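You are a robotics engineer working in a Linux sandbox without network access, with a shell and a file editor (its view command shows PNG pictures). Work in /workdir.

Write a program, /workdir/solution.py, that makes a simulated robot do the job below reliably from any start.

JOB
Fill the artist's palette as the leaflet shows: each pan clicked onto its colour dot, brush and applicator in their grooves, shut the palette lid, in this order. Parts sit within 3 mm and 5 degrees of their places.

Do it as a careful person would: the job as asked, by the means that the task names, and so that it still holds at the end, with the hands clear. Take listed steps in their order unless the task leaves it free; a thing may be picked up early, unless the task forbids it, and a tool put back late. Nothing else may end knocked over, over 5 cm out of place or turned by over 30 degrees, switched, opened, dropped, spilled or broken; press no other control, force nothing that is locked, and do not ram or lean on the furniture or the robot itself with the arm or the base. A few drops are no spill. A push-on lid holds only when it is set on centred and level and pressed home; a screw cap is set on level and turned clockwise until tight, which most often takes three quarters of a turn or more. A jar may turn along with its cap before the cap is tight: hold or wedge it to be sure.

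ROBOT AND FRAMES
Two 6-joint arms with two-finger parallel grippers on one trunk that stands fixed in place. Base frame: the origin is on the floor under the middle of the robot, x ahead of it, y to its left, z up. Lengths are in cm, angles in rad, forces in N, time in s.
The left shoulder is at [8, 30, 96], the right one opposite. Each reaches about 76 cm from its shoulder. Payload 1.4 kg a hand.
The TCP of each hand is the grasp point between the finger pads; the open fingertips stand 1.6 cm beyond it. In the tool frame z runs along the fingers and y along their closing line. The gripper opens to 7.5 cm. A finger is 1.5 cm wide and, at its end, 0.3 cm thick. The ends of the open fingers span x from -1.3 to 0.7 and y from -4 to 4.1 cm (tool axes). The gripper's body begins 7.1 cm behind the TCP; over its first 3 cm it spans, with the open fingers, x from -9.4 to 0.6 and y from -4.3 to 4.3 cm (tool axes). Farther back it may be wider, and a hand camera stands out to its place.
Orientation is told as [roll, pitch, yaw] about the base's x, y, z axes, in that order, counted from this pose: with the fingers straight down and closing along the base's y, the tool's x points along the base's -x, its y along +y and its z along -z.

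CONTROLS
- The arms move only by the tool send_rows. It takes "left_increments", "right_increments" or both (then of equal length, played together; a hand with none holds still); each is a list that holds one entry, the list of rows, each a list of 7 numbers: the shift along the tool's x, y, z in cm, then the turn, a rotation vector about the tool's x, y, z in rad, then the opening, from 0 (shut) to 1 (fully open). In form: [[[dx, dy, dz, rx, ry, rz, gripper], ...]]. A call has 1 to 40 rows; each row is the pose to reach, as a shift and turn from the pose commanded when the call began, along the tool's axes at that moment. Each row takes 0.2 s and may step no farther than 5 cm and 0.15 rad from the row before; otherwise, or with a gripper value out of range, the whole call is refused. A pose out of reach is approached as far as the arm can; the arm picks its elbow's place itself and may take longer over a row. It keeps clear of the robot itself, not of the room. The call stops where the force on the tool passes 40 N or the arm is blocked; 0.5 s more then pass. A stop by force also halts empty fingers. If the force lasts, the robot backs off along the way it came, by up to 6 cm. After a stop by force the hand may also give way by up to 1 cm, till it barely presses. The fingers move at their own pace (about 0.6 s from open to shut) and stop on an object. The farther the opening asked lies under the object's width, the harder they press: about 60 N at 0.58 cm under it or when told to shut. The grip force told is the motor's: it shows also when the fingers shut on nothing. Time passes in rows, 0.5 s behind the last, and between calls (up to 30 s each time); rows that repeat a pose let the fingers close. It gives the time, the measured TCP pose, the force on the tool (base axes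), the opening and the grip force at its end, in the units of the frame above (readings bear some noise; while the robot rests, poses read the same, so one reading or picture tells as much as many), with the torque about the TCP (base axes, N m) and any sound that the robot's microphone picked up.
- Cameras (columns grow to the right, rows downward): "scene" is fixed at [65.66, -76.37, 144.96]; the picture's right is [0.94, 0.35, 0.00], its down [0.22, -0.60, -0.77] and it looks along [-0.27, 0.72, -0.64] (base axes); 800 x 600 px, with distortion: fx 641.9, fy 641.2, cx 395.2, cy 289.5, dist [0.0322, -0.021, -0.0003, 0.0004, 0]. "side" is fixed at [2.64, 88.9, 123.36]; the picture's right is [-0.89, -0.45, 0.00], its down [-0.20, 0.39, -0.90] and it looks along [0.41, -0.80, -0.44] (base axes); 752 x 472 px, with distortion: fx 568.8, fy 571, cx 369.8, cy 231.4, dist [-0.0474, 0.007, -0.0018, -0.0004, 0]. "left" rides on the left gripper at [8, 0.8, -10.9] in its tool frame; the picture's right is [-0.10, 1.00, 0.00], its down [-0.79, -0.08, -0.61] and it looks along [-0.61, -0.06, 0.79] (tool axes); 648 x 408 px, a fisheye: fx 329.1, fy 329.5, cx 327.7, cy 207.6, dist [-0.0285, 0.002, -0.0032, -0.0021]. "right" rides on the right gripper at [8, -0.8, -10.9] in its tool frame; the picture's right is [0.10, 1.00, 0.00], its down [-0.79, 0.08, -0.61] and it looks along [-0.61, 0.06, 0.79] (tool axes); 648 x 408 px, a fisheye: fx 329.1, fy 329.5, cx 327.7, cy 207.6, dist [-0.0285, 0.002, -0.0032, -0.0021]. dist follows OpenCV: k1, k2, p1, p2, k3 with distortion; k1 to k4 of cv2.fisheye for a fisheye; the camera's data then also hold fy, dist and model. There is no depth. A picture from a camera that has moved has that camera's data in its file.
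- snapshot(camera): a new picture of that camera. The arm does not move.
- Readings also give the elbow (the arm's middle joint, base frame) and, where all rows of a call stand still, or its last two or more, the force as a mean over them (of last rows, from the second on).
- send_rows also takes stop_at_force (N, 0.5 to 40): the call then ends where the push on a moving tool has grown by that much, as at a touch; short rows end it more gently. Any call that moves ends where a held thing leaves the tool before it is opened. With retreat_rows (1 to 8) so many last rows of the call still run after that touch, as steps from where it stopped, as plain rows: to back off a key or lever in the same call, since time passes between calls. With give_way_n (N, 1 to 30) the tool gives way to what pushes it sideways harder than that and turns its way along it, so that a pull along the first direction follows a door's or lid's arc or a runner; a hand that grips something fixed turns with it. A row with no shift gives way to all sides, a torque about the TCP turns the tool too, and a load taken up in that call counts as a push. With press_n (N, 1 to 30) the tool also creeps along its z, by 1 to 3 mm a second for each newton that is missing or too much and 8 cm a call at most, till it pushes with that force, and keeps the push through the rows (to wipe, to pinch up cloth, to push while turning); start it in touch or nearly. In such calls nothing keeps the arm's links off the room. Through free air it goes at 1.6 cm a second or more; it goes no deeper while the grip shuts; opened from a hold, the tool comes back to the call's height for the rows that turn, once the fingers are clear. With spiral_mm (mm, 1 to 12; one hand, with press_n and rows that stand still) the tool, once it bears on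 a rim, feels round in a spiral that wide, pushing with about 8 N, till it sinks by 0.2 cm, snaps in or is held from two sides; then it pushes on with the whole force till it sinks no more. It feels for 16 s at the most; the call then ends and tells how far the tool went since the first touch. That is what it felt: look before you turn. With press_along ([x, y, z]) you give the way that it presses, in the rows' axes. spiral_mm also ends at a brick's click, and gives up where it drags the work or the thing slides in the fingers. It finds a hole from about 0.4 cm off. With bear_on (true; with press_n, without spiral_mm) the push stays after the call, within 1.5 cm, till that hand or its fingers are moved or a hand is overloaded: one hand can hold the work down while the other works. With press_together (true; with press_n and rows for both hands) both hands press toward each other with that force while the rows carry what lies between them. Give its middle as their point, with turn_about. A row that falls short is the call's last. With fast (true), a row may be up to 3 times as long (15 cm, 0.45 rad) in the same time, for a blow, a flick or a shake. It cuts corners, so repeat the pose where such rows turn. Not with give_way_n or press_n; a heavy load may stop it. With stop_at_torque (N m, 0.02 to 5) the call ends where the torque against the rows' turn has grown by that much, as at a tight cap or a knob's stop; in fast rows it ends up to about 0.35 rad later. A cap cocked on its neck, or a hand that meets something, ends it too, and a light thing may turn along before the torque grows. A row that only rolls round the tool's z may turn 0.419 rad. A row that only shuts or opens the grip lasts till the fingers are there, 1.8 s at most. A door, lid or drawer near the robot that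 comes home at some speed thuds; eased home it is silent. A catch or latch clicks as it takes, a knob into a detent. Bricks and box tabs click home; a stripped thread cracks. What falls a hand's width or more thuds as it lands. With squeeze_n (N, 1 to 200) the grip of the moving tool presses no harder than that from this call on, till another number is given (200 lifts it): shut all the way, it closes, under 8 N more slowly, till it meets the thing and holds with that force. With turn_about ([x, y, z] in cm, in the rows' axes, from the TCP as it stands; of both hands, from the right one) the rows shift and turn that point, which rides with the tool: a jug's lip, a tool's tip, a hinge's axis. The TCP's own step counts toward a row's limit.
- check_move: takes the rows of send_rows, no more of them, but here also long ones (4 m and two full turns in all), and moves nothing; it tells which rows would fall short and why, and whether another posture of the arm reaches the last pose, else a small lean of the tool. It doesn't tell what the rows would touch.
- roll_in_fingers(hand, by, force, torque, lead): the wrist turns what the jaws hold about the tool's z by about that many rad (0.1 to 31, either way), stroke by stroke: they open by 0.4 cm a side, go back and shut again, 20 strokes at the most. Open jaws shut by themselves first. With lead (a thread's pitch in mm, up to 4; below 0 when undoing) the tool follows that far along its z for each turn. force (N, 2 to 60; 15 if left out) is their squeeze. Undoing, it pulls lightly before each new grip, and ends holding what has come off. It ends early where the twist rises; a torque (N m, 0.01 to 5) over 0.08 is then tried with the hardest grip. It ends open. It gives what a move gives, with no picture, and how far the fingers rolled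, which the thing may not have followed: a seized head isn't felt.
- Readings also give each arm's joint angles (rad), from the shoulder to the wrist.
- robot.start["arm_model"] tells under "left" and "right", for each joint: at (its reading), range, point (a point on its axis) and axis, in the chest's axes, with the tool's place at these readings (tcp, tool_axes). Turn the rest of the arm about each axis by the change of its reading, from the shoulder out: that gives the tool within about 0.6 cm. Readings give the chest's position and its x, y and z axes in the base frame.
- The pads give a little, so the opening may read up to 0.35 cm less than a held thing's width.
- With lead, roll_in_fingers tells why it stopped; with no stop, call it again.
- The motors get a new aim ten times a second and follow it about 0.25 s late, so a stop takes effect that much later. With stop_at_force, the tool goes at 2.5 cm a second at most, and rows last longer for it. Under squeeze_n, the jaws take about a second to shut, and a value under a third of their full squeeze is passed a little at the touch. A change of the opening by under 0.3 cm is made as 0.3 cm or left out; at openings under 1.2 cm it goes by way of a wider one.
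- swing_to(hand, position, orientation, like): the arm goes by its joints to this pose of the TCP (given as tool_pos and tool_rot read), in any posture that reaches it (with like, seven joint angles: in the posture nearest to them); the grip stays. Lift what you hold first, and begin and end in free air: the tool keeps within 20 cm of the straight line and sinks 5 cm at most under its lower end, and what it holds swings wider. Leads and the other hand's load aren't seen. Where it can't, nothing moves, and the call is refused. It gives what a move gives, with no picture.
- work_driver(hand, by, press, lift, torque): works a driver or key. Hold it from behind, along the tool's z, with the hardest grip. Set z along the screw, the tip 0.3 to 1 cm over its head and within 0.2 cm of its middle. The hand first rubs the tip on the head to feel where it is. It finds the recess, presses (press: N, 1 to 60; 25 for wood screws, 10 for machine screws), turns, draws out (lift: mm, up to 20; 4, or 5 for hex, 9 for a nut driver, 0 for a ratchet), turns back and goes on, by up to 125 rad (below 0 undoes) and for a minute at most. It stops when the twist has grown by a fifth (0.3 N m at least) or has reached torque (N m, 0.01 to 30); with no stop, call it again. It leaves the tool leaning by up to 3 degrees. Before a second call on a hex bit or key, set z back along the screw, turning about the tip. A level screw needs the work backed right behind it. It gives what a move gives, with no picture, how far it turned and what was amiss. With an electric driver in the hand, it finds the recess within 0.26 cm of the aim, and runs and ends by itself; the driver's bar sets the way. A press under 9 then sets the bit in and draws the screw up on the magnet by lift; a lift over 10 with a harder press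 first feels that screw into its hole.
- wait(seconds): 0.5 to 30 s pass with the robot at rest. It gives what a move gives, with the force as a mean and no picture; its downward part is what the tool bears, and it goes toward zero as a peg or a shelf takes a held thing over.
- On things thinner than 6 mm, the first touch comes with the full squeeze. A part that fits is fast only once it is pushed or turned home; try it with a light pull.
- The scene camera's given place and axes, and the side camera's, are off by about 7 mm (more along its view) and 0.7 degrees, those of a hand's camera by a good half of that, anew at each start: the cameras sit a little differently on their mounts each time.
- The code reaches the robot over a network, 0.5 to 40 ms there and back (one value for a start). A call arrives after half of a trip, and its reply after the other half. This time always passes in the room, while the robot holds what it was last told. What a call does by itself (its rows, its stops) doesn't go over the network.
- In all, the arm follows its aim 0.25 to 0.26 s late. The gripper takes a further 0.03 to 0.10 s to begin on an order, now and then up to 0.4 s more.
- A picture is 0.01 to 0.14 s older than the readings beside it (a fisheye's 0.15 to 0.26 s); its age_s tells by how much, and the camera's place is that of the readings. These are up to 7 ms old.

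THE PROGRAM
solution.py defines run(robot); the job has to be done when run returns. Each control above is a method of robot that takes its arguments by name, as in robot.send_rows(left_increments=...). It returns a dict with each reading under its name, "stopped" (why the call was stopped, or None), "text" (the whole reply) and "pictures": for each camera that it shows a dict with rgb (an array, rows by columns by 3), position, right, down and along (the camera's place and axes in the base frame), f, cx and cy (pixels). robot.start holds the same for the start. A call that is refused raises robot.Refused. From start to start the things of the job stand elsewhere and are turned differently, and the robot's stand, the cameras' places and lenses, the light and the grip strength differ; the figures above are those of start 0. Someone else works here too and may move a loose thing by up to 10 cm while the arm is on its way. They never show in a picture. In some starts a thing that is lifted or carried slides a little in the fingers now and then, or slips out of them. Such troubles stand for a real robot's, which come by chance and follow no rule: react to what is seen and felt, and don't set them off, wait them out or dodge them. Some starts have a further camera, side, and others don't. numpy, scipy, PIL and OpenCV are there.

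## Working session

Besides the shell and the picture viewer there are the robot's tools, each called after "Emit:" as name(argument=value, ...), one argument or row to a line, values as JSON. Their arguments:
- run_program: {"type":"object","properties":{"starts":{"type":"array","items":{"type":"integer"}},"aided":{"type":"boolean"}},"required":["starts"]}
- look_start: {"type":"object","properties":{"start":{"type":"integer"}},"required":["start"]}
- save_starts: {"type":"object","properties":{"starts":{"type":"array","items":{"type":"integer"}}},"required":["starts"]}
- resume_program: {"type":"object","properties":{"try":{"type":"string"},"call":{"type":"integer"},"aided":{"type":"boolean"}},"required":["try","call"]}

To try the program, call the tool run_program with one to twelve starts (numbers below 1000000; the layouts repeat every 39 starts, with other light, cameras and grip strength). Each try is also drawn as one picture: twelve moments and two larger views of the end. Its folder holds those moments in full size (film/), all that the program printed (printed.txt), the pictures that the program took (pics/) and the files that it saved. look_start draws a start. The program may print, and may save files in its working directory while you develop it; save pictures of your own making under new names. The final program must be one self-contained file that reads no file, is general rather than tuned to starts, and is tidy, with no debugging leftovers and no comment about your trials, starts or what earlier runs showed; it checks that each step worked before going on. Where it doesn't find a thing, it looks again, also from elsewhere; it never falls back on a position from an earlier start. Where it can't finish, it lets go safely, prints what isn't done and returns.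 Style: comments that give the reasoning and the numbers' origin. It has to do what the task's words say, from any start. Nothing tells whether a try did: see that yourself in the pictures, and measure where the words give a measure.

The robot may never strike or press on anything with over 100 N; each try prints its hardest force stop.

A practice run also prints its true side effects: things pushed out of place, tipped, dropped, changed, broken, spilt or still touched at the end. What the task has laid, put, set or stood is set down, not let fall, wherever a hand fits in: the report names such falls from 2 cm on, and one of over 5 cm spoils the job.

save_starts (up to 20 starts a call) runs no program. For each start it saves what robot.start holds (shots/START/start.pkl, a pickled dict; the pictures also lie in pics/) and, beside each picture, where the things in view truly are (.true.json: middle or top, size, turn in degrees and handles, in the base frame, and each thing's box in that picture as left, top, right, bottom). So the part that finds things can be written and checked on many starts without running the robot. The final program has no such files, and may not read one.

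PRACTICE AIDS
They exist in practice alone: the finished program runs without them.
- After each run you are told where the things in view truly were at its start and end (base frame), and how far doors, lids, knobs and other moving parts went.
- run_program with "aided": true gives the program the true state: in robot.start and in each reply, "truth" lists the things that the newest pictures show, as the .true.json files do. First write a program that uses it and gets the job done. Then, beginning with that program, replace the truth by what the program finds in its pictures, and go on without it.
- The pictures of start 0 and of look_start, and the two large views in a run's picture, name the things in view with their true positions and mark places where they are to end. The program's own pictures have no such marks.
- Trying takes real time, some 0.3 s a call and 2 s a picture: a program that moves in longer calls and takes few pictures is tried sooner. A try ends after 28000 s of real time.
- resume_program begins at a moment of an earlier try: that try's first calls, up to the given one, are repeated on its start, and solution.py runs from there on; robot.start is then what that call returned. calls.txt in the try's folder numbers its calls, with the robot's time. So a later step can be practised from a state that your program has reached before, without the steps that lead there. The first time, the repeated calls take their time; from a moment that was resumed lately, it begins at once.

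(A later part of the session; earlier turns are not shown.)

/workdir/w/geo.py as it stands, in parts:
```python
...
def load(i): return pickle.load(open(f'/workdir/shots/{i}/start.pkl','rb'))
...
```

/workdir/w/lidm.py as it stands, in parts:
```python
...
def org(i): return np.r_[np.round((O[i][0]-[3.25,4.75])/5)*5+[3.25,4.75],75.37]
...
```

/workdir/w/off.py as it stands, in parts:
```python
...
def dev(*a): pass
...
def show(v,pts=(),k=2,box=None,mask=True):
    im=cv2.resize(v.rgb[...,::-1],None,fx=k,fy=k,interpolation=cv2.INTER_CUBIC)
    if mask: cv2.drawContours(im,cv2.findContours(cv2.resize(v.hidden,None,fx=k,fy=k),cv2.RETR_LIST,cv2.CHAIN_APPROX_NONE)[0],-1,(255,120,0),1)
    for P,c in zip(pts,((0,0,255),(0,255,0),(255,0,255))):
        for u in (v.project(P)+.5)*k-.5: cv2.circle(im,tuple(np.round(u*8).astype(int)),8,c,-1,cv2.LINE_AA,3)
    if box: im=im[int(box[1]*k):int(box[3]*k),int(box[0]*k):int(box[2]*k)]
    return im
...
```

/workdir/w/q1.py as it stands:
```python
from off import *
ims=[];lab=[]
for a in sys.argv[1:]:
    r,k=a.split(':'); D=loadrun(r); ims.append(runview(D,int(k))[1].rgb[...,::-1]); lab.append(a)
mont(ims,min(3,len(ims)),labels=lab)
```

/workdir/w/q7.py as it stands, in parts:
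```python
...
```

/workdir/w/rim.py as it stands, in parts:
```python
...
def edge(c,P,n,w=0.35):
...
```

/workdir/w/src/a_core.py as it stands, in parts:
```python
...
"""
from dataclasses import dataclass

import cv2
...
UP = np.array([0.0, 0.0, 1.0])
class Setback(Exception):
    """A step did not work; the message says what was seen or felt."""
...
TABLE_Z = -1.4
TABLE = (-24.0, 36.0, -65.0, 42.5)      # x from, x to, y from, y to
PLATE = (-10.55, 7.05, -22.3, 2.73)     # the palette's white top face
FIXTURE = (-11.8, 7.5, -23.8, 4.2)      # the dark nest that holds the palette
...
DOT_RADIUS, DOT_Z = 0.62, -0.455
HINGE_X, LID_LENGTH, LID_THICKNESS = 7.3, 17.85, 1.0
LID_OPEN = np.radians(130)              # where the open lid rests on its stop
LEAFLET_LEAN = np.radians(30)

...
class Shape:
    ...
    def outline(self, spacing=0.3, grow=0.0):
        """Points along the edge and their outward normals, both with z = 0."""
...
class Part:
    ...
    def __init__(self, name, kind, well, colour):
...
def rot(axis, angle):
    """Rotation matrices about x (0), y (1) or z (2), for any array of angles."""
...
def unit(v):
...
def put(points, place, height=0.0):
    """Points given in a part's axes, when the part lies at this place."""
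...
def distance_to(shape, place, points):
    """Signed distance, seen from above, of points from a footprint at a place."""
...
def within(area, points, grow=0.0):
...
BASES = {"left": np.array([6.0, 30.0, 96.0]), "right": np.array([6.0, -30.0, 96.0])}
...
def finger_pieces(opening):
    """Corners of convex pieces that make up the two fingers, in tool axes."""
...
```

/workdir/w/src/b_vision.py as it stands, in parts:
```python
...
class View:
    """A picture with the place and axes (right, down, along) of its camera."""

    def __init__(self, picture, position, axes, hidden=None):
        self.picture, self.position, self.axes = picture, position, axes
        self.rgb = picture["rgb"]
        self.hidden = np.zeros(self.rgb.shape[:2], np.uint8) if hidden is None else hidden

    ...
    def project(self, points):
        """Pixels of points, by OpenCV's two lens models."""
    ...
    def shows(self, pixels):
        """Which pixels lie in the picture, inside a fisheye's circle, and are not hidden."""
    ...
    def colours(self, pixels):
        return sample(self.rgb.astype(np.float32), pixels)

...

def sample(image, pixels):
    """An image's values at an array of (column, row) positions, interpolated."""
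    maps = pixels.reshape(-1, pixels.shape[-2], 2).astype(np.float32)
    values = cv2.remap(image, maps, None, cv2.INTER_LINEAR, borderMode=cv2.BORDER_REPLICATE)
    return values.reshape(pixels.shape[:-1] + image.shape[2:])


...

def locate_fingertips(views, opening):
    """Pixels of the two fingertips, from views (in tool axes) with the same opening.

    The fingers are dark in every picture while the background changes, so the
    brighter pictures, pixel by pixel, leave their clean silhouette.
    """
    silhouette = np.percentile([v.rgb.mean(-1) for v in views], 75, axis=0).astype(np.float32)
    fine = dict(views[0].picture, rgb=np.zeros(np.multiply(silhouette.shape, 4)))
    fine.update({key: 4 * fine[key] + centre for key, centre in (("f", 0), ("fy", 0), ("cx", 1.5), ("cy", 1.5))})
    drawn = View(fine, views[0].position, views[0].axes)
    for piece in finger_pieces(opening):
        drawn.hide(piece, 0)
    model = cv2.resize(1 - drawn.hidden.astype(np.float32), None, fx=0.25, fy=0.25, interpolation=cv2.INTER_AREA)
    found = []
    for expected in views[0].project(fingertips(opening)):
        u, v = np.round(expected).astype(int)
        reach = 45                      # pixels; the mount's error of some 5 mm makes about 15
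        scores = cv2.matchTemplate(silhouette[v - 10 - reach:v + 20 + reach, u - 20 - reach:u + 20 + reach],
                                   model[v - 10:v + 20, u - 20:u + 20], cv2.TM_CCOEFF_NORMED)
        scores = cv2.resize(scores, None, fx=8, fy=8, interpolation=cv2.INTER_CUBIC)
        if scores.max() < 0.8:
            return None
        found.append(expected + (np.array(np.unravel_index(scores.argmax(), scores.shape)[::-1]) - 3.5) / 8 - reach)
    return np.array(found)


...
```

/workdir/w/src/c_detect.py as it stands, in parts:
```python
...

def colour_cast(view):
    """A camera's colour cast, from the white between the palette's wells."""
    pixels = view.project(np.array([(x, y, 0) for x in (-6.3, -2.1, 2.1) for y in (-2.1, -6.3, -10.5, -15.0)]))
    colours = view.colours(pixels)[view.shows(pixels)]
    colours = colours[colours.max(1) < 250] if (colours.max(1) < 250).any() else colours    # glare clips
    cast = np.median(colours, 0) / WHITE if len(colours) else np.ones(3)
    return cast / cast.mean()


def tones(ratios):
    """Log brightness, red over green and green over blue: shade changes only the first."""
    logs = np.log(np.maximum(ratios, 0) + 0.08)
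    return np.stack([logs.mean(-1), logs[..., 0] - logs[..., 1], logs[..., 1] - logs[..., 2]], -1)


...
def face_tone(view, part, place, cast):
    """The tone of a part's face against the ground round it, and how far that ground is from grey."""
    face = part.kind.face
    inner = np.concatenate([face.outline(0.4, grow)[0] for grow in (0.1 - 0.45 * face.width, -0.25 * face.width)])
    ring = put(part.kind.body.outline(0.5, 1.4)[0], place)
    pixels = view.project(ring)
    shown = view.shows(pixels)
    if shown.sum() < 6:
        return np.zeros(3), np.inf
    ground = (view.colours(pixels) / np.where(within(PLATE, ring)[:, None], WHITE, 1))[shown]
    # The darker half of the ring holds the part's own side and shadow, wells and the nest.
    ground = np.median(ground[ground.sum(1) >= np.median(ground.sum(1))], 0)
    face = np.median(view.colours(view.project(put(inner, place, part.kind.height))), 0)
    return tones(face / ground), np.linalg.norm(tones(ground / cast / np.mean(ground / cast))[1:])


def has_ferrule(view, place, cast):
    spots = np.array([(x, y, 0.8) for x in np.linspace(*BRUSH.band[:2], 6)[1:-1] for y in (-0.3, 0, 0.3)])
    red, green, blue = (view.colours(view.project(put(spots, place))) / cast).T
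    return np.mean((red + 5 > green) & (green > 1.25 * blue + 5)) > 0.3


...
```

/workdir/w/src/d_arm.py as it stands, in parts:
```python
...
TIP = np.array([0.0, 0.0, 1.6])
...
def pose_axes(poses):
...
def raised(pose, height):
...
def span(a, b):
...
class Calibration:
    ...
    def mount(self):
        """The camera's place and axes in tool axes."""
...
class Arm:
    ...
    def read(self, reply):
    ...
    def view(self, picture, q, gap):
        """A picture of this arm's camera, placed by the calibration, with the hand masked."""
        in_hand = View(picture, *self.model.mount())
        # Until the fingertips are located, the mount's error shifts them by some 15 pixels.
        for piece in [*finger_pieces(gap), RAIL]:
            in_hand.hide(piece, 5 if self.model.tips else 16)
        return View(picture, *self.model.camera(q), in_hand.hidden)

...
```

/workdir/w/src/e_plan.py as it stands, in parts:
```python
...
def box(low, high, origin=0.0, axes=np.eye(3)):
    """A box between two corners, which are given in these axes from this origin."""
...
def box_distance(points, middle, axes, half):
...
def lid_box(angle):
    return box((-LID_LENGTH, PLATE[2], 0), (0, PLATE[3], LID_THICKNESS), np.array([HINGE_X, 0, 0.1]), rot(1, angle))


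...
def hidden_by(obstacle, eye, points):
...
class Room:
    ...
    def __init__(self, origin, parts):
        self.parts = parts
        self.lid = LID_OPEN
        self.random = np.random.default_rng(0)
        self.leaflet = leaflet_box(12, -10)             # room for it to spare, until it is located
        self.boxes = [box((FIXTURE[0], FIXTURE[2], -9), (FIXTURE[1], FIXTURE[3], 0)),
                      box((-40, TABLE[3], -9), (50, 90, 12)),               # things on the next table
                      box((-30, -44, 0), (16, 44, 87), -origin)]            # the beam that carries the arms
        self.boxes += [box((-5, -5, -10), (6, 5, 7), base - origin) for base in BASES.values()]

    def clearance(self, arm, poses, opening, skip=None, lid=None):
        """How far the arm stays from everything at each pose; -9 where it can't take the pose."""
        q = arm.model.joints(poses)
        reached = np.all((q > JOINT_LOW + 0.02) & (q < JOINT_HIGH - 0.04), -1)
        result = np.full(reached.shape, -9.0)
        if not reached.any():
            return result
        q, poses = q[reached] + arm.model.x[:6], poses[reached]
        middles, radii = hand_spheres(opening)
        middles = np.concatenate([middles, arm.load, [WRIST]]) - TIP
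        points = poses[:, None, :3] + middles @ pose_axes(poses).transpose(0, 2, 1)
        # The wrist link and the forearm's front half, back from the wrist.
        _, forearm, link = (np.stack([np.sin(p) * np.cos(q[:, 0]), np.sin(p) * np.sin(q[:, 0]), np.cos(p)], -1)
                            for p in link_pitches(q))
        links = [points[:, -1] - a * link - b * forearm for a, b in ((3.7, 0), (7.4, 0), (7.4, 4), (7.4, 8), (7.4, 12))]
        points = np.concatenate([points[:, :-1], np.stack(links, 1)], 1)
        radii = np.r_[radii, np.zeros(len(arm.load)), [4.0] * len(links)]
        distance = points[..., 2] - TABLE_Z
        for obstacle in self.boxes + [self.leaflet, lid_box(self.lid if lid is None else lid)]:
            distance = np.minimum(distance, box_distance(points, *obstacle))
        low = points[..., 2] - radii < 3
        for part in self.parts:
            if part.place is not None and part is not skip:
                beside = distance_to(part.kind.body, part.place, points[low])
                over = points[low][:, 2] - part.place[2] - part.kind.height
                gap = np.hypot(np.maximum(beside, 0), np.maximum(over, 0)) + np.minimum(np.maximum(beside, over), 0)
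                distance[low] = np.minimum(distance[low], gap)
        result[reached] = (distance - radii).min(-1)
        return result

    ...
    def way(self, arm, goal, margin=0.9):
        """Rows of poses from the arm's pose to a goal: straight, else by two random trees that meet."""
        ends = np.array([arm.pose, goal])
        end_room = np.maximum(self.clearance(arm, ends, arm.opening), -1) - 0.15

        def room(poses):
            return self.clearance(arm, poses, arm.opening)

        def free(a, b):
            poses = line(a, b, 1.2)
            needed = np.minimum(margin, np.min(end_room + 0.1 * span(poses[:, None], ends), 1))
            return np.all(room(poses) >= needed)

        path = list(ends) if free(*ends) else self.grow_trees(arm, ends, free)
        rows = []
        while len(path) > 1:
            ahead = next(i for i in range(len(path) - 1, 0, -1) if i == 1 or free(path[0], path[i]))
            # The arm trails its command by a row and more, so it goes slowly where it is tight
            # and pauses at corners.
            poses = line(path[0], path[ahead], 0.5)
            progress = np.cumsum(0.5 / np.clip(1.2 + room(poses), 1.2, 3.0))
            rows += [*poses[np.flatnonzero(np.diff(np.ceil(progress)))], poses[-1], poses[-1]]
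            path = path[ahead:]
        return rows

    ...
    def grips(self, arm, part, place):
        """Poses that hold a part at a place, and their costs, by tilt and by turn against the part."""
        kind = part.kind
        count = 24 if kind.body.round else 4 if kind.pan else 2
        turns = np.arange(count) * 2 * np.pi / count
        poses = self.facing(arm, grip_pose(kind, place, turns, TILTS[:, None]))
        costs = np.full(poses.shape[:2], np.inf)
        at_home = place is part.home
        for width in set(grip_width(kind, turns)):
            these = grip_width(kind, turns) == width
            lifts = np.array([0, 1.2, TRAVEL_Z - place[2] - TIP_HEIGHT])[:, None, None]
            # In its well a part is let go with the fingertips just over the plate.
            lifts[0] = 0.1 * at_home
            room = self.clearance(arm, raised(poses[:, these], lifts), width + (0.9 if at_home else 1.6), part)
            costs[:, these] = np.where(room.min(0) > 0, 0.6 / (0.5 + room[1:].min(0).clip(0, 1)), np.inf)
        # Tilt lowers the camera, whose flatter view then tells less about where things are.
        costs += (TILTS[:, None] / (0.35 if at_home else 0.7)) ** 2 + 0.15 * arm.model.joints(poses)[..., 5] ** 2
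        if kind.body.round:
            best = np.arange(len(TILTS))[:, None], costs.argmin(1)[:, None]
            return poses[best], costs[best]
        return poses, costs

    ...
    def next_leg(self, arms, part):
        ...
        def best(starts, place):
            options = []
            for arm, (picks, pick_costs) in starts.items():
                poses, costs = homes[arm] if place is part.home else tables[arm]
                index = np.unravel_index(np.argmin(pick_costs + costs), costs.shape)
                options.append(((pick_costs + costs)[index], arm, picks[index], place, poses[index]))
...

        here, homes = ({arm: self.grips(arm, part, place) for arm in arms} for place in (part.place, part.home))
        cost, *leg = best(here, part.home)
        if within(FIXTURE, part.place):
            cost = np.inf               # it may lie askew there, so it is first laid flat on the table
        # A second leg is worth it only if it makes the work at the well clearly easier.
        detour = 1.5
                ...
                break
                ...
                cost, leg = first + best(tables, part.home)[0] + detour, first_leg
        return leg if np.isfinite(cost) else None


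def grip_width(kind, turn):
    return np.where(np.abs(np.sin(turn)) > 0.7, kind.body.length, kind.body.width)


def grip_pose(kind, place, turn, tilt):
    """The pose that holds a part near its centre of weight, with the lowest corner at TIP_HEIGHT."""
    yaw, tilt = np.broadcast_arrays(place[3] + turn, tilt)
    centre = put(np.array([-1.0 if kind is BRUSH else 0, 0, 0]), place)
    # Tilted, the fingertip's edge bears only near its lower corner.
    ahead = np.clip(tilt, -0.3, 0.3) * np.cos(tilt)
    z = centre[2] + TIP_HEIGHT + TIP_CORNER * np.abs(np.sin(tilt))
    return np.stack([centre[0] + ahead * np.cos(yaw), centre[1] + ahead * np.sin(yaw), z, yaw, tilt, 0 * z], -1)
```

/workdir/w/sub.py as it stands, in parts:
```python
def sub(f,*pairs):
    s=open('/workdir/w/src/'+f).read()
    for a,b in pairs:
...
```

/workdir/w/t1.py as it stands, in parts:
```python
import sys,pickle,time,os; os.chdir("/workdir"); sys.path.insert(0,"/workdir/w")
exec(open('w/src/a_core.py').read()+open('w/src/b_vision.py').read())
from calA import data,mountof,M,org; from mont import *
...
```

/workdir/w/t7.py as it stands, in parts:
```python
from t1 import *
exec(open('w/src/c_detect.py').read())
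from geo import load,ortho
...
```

View /workdir/w/m.png

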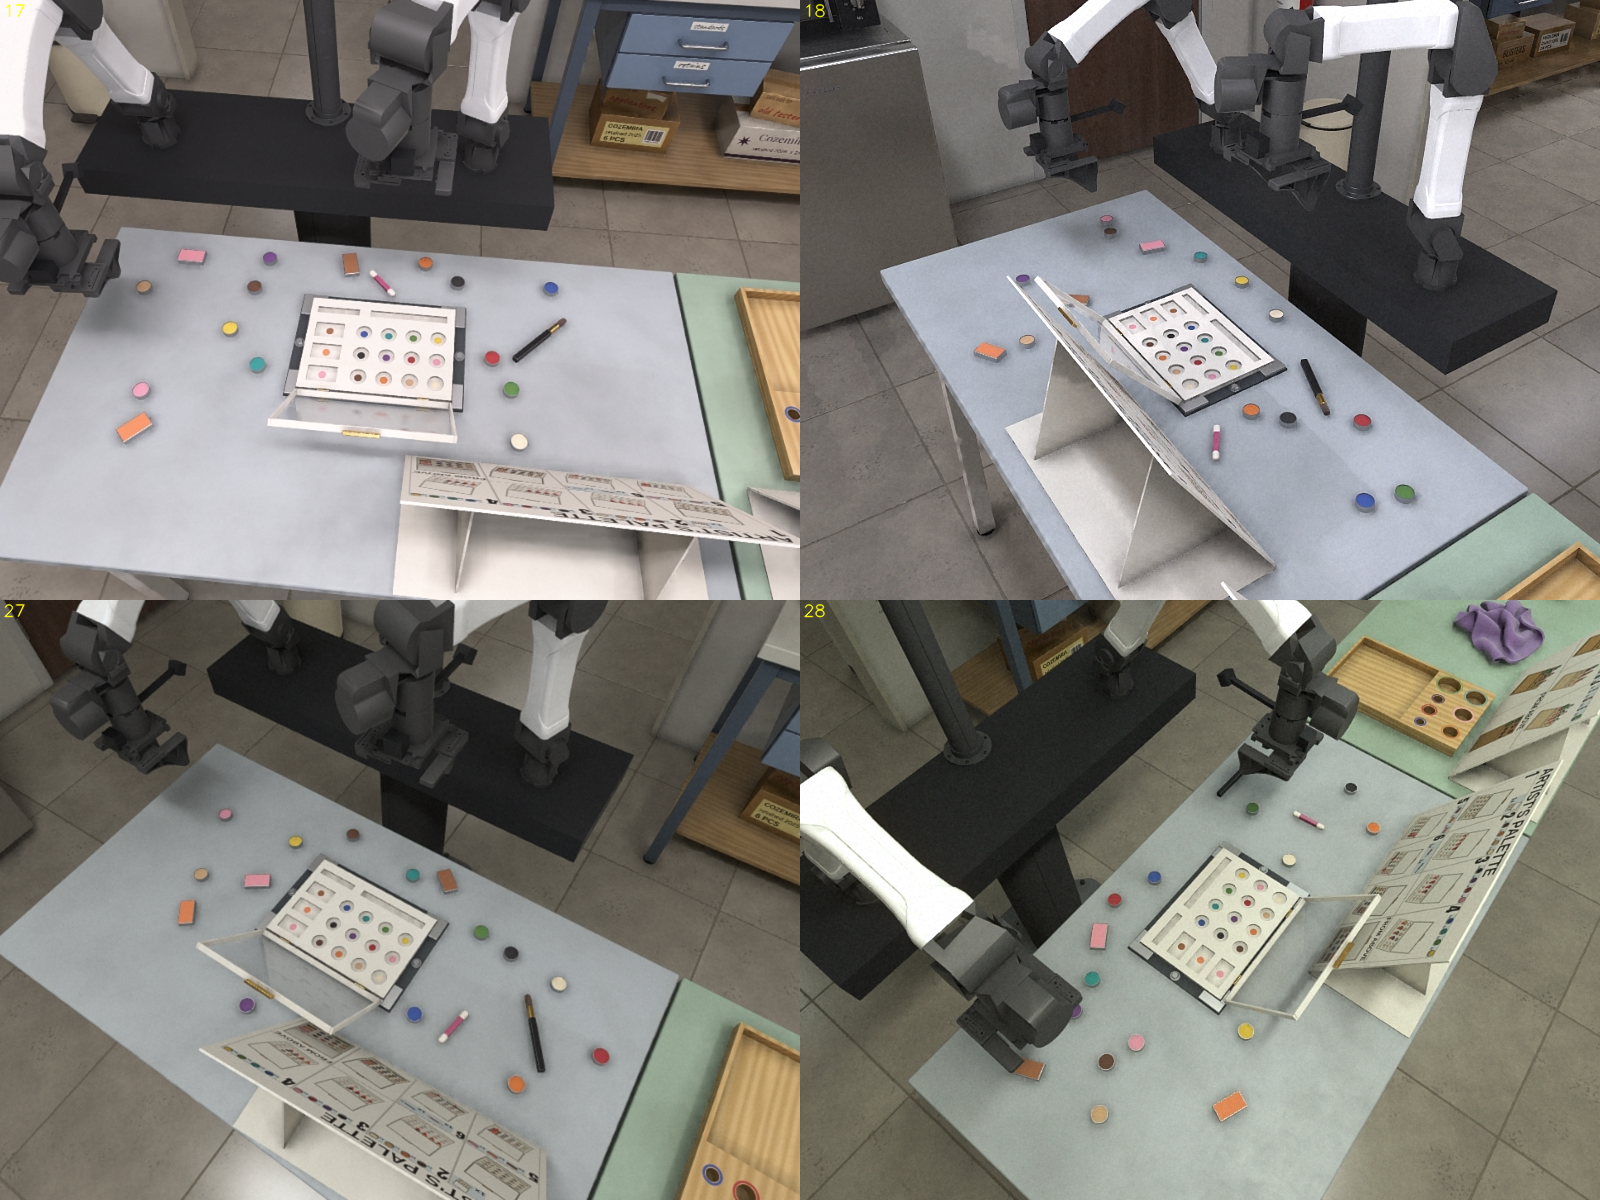

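```bash
cd /workdir; cp -r w/src w/src_013; cat > w/ed.py <<'E'
import re
from sub import *
for f in ('b_vision.py','c_detect.py'):
    s=open('/workdir/w/src/'+f).read()
    keep=s[s.index('def colour_cast'):s.index('def tones')] if f[0]=='c' else None
    if keep: s=s.replace(keep,'@@@')
    s=s.replace('tones(ground / cast / np.mean(ground / cast))','tones(ground / ground.mean())')
    s=s.replace('(view.colours(view.project(put(spots, place))) / cast).T','view.colours(view.project(put(spots, place))).T')
    s=s.replace(', cast','').replace(' / cast','')
    if keep: s=s.replace('@@@',keep)
    open('/workdir/w/src/'+f,'w').write(s)
sub('b_vision.py',
('''    def __init__(self, picture, position, axes, hidden=None):
        self.picture, self.position, self.axes = picture, position, axes
        self.rgb = picture["rgb"]
''','''    def __init__(self, picture, position, axes, hidden=None):
        self.picture, self.position, self.axes = picture, position, axes
        self.rgb = np.asarray(picture["rgb"], np.float32)
'''),
('sample(self.rgb.astype(np.float32), pixels)','sample(self.rgb, pixels)'),
('''def sample(image''','''def balanced(picture, cast):
    """A picture with its camera's colour cast taken out."""
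    return dict(picture, rgb=(picture["rgb"] / cast).astype(np.float32))


def sample(image'''),
('rgb=np.zeros(np.multiply(silhouette.shape, 4)))','rgb=np.zeros(np.multiply(silhouette.shape, 4), np.float32))'),
('''def locate_fingertips''','''def lid_axes(angles):
    """From the hinge to the free edge, and out of the lid's top face."""
    return -rot(1, angles)[..., 0], rot(1, angles)[..., 2]


def locate_lid(views, angles):
    """Which of these angles puts the lid's gold clasp where a view shows it, or None.

    The clasp is 4 cm long, and the white frame goes on at both its ends.
    """
    radial, outward = lid_axes(angles)
    middles = HINGE + CLASP[0] * radial + CLASP[1] * outward + [0, np.mean(PLATE[2:]), 0]
    points = middles[:, None] + np.outer([-1.5, -0.9, -0.3, 0.3, 0.9, 1.5, -3.4, -2.8, 2.8, 3.4], [0, 1, 0])
    scores = np.zeros(len(angles))
    for view in views:
        pixels = view.project(points)
        gold = tones(view.colours(pixels) / 150)[..., 2]
        contrast = np.sort(gold[:, :6], 1)[:, 1] - np.abs(gold[:, 6:]).mean(1)
        scores += np.where(view.shows(pixels)[:, :6].all(1), contrast.clip(0, 0.5), 0)
    dev(f"  clasp {np.degrees(angles[scores.argmax()]):.1f} score {scores.max():.2f}")  #dev
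    near_best = (scores > 0.6 * scores.max()) & (np.abs(angles - angles[scores.argmax()]) < 0.05)
    return angles[near_best].mean() if scores.max() > 0.2 else None


def locate_fingertips'''))
sub('a_core.py',('''HINGE_X, LID_LENGTH, LID_THICKNESS = 7.3, 17.85, 1.0
''','''HINGE, LID_LENGTH, LID_THICKNESS = np.array([7.3, 0, 0.1]), 17.85, 1.0
CLASP = 18.0, 0.5                       # from the hinge, and over the lid's underside
'''),
('LEAFLET_LEAN =','LID_STAYS = np.radians(55)              # the hinge\'s friction holds it down to 40 degrees\nLEAFLET_LEAN ='),
('from dataclasses import dataclass\n','from copy import copy\nfrom dataclasses import dataclass\n'))
sub('d_arm.py',('''        in_hand = View(picture, *self.model.mount())
''','''        picture = balanced(picture, self.cast)
        in_hand = View(picture, *self.model.mount())
'''))
sub('e_plan.py',
('np.array([HINGE_X, 0, 0.1])','HINGE'),
('''        self.boxes = [box((FIXTURE[0], FIXTURE[2], -9), (FIXTURE[1], FIXTURE[3], 0)),
                      box((-40, TABLE[3], -9), (50, 90, 12)),               # things on the next table
                      box((-30, -44, 0), (16, 44, 87), -origin)]            # the beam that carries the arms
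        self.boxes += [box((-5, -5, -10), (6, 5, 7), base - origin) for base in BASES.values()]

    def clearance(self, arm, poses, opening, skip=None, lid=None):''','''        self.beam = box((-30, -44, 0), (16, 44, 87), -origin)               # it carries the arms
        self.boxes = [self.beam, box((FIXTURE[0], FIXTURE[2], -9), (FIXTURE[1], FIXTURE[3], 0)),
                      box((-40, TABLE[3], -9), (50, 90, 12))]               # things on the next table
        self.boxes += [box((-5, -5, -10), (6, 5, 7), base - origin) for base in BASES.values()]

    def with_lid(self, angle):
        """The same room as it would be with the lid at this angle."""
        room = copy(self)
        room.lid = angle
        return room

    def hides(self, eye, points):
        return hidden_by(self.leaflet, eye, points) | hidden_by(self.beam, eye, points)

    def clearance(self, arm, poses, opening, skip=None):'''),
('lid_box(self.lid if lid is None else lid)','lid_box(self.lid)'),
('''        end_room = np.maximum(self.clearance(arm, ends, arm.opening), -1) - 0.15

        def room(poses):
            return self.clearance(arm, poses, arm.opening)

''','''
        def room(poses):
            # A new calibration or a stop may leave the arm's own pose just outside its limits.
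            return np.maximum(self.clearance(arm, poses, arm.opening), np.where(span(ends[0], poses) < 3, -0.5, -9))

        end_room = np.maximum(room(ends), -0.5) - 0.15

'''),
('''            costs[:, these] = np.where(room.min(0) > 0, 0.6 / (0.5 + room[1:].min(0).clip(0, 1)), np.inf)
''','''            costs[:, these] = np.where(room.min(0) > 0, 0.6 / (0.5 + room[1:].min(0).clip(0, 1)), np.inf)
        eyes = poses[..., :3] + pose_axes(poses) @ (arm.model.mount()[0] - TIP) + 2.2 * UP
        costs[self.hides(eyes, place[:3] + [-1.5, 0, 1])] = np.inf
'''),
('''        here, homes = ({arm: self.grips(arm, part, place) for arm in arms} for place in (part.place, part.home))
        cost, *leg = best(here, part.home)
        if within(FIXTURE, part.place):
            cost = np.inf               # it may lie askew there, so it is first laid flat on the table
''','''        opened = self if self.lid > LID_CLEAR else self.with_lid(LID_CLEAR)
        here = {arm: self.grips(arm, part, part.place) for arm in arms}
        homes = {arm: opened.grips(arm, part, part.home) for arm in arms}
        cost, *leg = best(here, part.home)
        # From the palette, where it may lie askew, or with the lid in the way, it goes to the table first.
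        if within(FIXTURE, part.place) or opened is not self:
            cost = np.inf
'''),
('''TILTS = ''','''LID_CLEAR = np.radians(116)     # opened this far, the lid leaves room for a hand over every well
CAGE = 5.5          # the opening with which the fingers straddle the lid's edge
TILTS = '''),
('''        return leg if np.isfinite(cost) else None

''','''        return leg if np.isfinite(cost) else None

    def slides_free(self, part, places):
        """At which places a part would lie clear of the nest, the leaflet and the other parts."""
        points = places[..., None, :3] + put(part.kind.body.outline(0.8)[0], part.place * [0, 0, 0, 1])
        room = np.minimum(box_distance(points, *self.leaflet), box_distance(points, *self.boxes[1]))
        for other in self.parts:
            if other.place is not None and other is not part:
                room = np.minimum(room, distance_to(other.kind.body, other.place, points))
        room = room.min(-1)
        return room >= np.minimum(0.5, room[..., :1] - 0.05)

    def drag(self, arms, part, margin, partway=False):
        """Arm and poses that slide a part, under the shut fingertips, to where it can be gripped.

        The tips may come at any slant, which reaches farther and lower than a grip does.
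        With partway, a drag that only brings it nearer to the palette's side will do.
        """
        angles = np.radians(np.stack(np.meshgrid(np.arange(-120, 121, 8), np.arange(0, 66, 5),
                                                 np.arange(-135, 136, 15)), -1).reshape(-1, 3))
        touches = np.c_[np.zeros((len(angles), 3)), angles]
        corners = (finger_pieces(0)[[0, 4], :4].reshape(-1, 3) - TIP) @ pose_axes(touches).transpose(0, 2, 1)
        lowest = corners[..., 2] < corners[..., 2].min(1, keepdims=True) + 0.1
        touches[:, :3] = part.place[:3] + part.kind.height * UP - np.mean(corners, 1, where=lowest[..., None])
        headings = np.arange(24) * np.pi / 12
        shifts = np.arange(15)[:, None] * 1.5 * rot(2, headings)[:, None, :, 0]     # by heading and length
        free = self.slides_free(part, part.place[:3] + shifts)
        ends = []
        for arm in arms:
            def room(poses):
                # The soft arm is pressed down on the part, and lifted off it again.
                return np.min([self.clearance(arm, raised(poses, z), 0, part) for z in (0, 1.2)], 0)

            fit = touches[room(touches) > margin]
            fit = fit[self.clearance(arm, raised(fit, 0.3), 0) > 0]     # only the tips may bear on it
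            fit = self.random.permutation(fit)[:120]
            poses = fit[:, None, None] + np.concatenate([shifts, 0 * shifts], -1)
            least = np.full(poses.shape[:-1], -9.0)
            least[:, free] = room(poses[:, free])
            least = np.minimum.accumulate(least, -1)
            for heading, length in np.argwhere(least.max(0, initial=-9) > margin):
                best = np.argmax(least[:, heading, length].clip(0, 1) - 0.3 * np.abs(fit[:, 5]) - 0.5 * fit[:, 4])
                if length >= 2 and least[best, heading, length] > margin:
                    ends.append((arm, poses[best, heading, :length + 1], shifts[heading, length]))
        for arm, poses, shift in sorted(ends, key=lambda end: len(end[1])):
            # It must be within reach also if it stays 2 cm behind.
            places = [part.place + np.r_[shift - short * unit(shift), 0] for short in (2, 0)]
            if all(any(np.isfinite(self.grips(other, part, place)[1]).any() for other in arms) for place in places):
                return arm, poses

        def gain(end):
            side = np.array([4, FIXTURE[3] + 5] if end[0].side == "left" else [4, FIXTURE[2] - 5])
            return np.linalg.norm(part.place[:2] - side) - np.linalg.norm(part.place[:2] + end[2][:2] - side)

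        end = max(ends, key=gain) if partway and ends else None
        return end[:2] if end and gain(end) > 2 else None

    def lid_stroke(self, arms, goal):
        """Arm, lid angles and poses that take the lid as far as can be toward an angle.

        The open fingers straddle its edge, so they lead it either way and bear it
        where it would fall. The hand keeps its direction all through a stroke.
        """
        angles = np.linspace(self.lid, goal, 2 + int(abs(goal - self.lid) / 0.06))
        count = 40000
        radius, y, yaw, tilt, roll = self.random.uniform([9, -60, -2.2, 0.2, -np.pi], [25, 40, 2.2, 1.7, np.pi],
                                                         (count, 5)).T
        # Spots that fall outside the lid are drawn in to lie just inside its edge.
        inset = self.random.uniform(1.2, 2.5, count)
        radius, y = np.minimum(radius, LID_LENGTH - inset), np.clip(y, PLATE[2] + inset, PLATE[3] - inset)
        radial, outward = lid_axes(angles)
        poses = np.zeros((count, len(angles), 6)) + np.stack([0 * y, y, 0 * y, yaw, tilt, roll], -1)[:, None]
        poses[..., :3] += HINGE + radius[:, None, None] * radial + LID_THICKNESS / 2 * outward
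        half = CAGE / 2 * pose_axes(poses[:, 0])[..., 1]
        inside = np.minimum(LID_LENGTH - radius[:, None] - np.abs(half @ radial.T),
                            (np.minimum(y - PLATE[2], PLATE[3] - y) - np.abs(half[:, 1]))[:, None])
        straddles = (inside > 0.8) & (np.abs(half @ outward.T) > LID_THICKNESS / 2 + 0.8)
        strokes = []
        for arm in arms:
            alive, least = np.arange(count), np.full(count, 1.0)
            for i, angle in enumerate(angles):
                alive = alive[straddles[alive, i]]
                room = self.with_lid(angle)
                least[alive] = np.minimum(least[alive], room.clearance(arm, poses[alive, i], CAGE))
                alive = alive[least[alive] > 0.3]
                drawn_back = room.clearance(arm, backed_off(poses[alive, i], 5), CAGE)
                if i == 0:
                    alive = alive[drawn_back > 0.8]
                elif (drawn_back > 0.5).any():
                    ends = alive[drawn_back > 0.5]
                    best = ends[np.argmax(least[ends] + 0.03 * radius[ends])]
                    strokes.append((i + 3 * least[best], arm, angles[:i + 1], poses[best, :i + 1]))
        if not strokes:
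            raise Setback("neither hand reaches the lid")
        return max(strokes, key=lambda stroke: stroke[0] + 2 * (stroke[2][-1] == goal))[1:]


def backed_off(poses, distance):
    """Poses drawn back along the fingers."""
    return poses - distance * np.concatenate([pose_axes(poses)[..., 2], 0 * poses[..., 3:]], -1)

'''))
E
cd w; python ed.py; cd ..; grep -n "cast" w/src/[bc]_*.py; cat >> w/off.py <<'E'
BB=pickle.load(open('w/BB.pkl','rb')); BB[18]=np.array([11.,-28,TABLE_Z,1.2])
_w2=world
def world(st):
    o,parts,room,arms=_w2(st)
    if BB[st] is not None: parts[14].place=BB[st].copy(); parts[14].place[2]=TABLE_Z
    return o,parts,room,arms
E
sed -i 's/im=cv2.resize(v.rgb\[...,::-1\],None/im=cv2.resize(v.rgb[...,::-1].clip(0,255).astype(np.uint8),None/' w/off.py; sed -i 's/\.rgb\[...,::-1\])/.rgb[...,::-1].clip(0,255).astype(np.uint8))/' w/q1.py; sed -i 's/,a\.cast//g' w/q3.py w/q7.py
cat > w/p7.py <<'E'
from off import *
from multiprocessing import Pool
def job(st):
    o,parts,room,arms=world(st); t0=time.time()
    for p in parts: p.place=p.home; p.done=True
    txt=f'{st} {o[:2]}'
    for goal in (55,3,None,122):
        if goal is None: room.lid=np.radians(55); txt+=' |'; continue
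        for _ in range(4):
            try: arm,A,P=room.lid_stroke(arms,np.radians(goal))
            except Setback: txt+=' FAIL'; break
            room.lid=A[-1]; txt+=f' {arm.side[0]}>{np.degrees(A[-1]):.0f}[y{P[0,1]:.0f} {np.degrees(P[0,3:]).round().astype(int)}]'
            if abs(np.degrees(A[-1])-goal)<1 or goal==3: break
    return txt+f' {time.time()-t0:.0f}s'
if __name__=='__main__':
    S={tuple(org(s)[:2]):s for s in range(39)}
    for t in Pool(2).imap(job,[S[k] for k in sorted(S)]): print(t)
E
python w/p7.py
```

```text
w/src/b_vision.py:56:def balanced(picture, cast):
w/src/b_vision.py:57:    """A picture with its camera's colour cast taken out."""
w/src/b_vision.py:58:    return dict(picture, rgb=(picture["rgb"] / cast).astype(np.float32))
w/src/c_detect.py:3:def colour_cast(view):
w/src/c_detect.py:4:    """A camera's colour cast, from the white between the palette's wells."""
w/src/c_detect.py:8:    cast = np.median(colours, 0) / WHITE if len(colours) else np.ones(3)
w/src/c_detect.py:9:    return cast / cast.mean()
25 [38.25  4.75] r>55[y-20 [ 79  39 176]] l>10[y1 [ -70   48 -115]] | r>122[y-20 [ 90  49 173]] 7s
9 [38.25 14.75] l>55[y1 [-79  53 172]] l>10[y1 [ -70   48 -115]] | r>122[y-20 [ 90  49 173]] 8s
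3 [38.25 24.75] l>55[y1 [-73  66 176]] l>10[y1 [ -70   48 -115]] | r>122[y-20 [80 40 -5]] 7s
35 [43.25  9.75] r>55[y-20 [ 79  39 176]] l>10[y1 [-26  44  79]] | r>122[y-21 [ 82  62 177]] 6s
38 [43.25 14.75] l>55[y1 [-79  53 172]] l>10[y1 [ -70   48 -115]] | r>122[y-21 [ 89  60 177]] 6s
34 [43.25 19.75] l>55[y1 [-79  53 172]] l>10[y1 [ -70   48 -115]] | l>122[y0 [-73  40   3]] 6s
23 [43.25 24.75] r>65[y-20 [78 75 21]] l>55[y-15 [ 4 27 92]] r>10[y-20 [  4  45 -99]] | r>122[y-20 [79 58 -2]] 7s
37 [48.25  9.75] r>65[y-20 [78 75 21]] l>55[y1 [ -56   41 -137]] l>10[y1 [ -26   46 -118]] | r>122[y-20 [67 88 -1]] 7s
33 [48.25 14.75] r>65[y-20 [78 75 21]] l>55[y-15 [ 4 27 92]] l>10[y1 [ -26   46 -118]] | r>122[y-20 [67 88 -1]] 7s
27 [48.25 24.75] r>69[y-20 [75 85  9]] l>55[y-15 [ 4 27 92]] l>10[y1 [ -26   46 -118]] | l>122[y0 [ -67   53 -178]] 7s
2 [53.25  4.75] r>69[y-20 [67 82 10]] l>55[y1 [ -56   41 -137]] r>10[y-20 [  4  45 -99]] | r>122[y-20 [67 88 -1]] 7s
36 [53.25  9.75] r>69[y-20 [67 82 10]] l>55[y1 [ -56   41 -137]] l>10[y1 [ -26   46 -118]] | r>122[y-20 [67 88 -1]] 7s
29 [53.25 14.75] r>69[y-20 [67 82 10]] l>55[y1 [ -56   41 -137]] l>10[y1 [ -26   46 -118]] | r>122[y-20 [67 88 -1]] 7s
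14 [53.25 19.75] r>69[y-20 [65 83 15]] l>55[y-15 [ 4 27 92]] l>10[y1 [ -26   46 -118]] | r>122[y-20 [67 88 -1]] 7s
11 [53.25 24.75] l>86[y1 [-64  87 -23]] l>55[y1 [-67  34  36]] l>10[y1 [ -26   46 -118]] | r>122[y-20 [67 88 -1]] 6s
```

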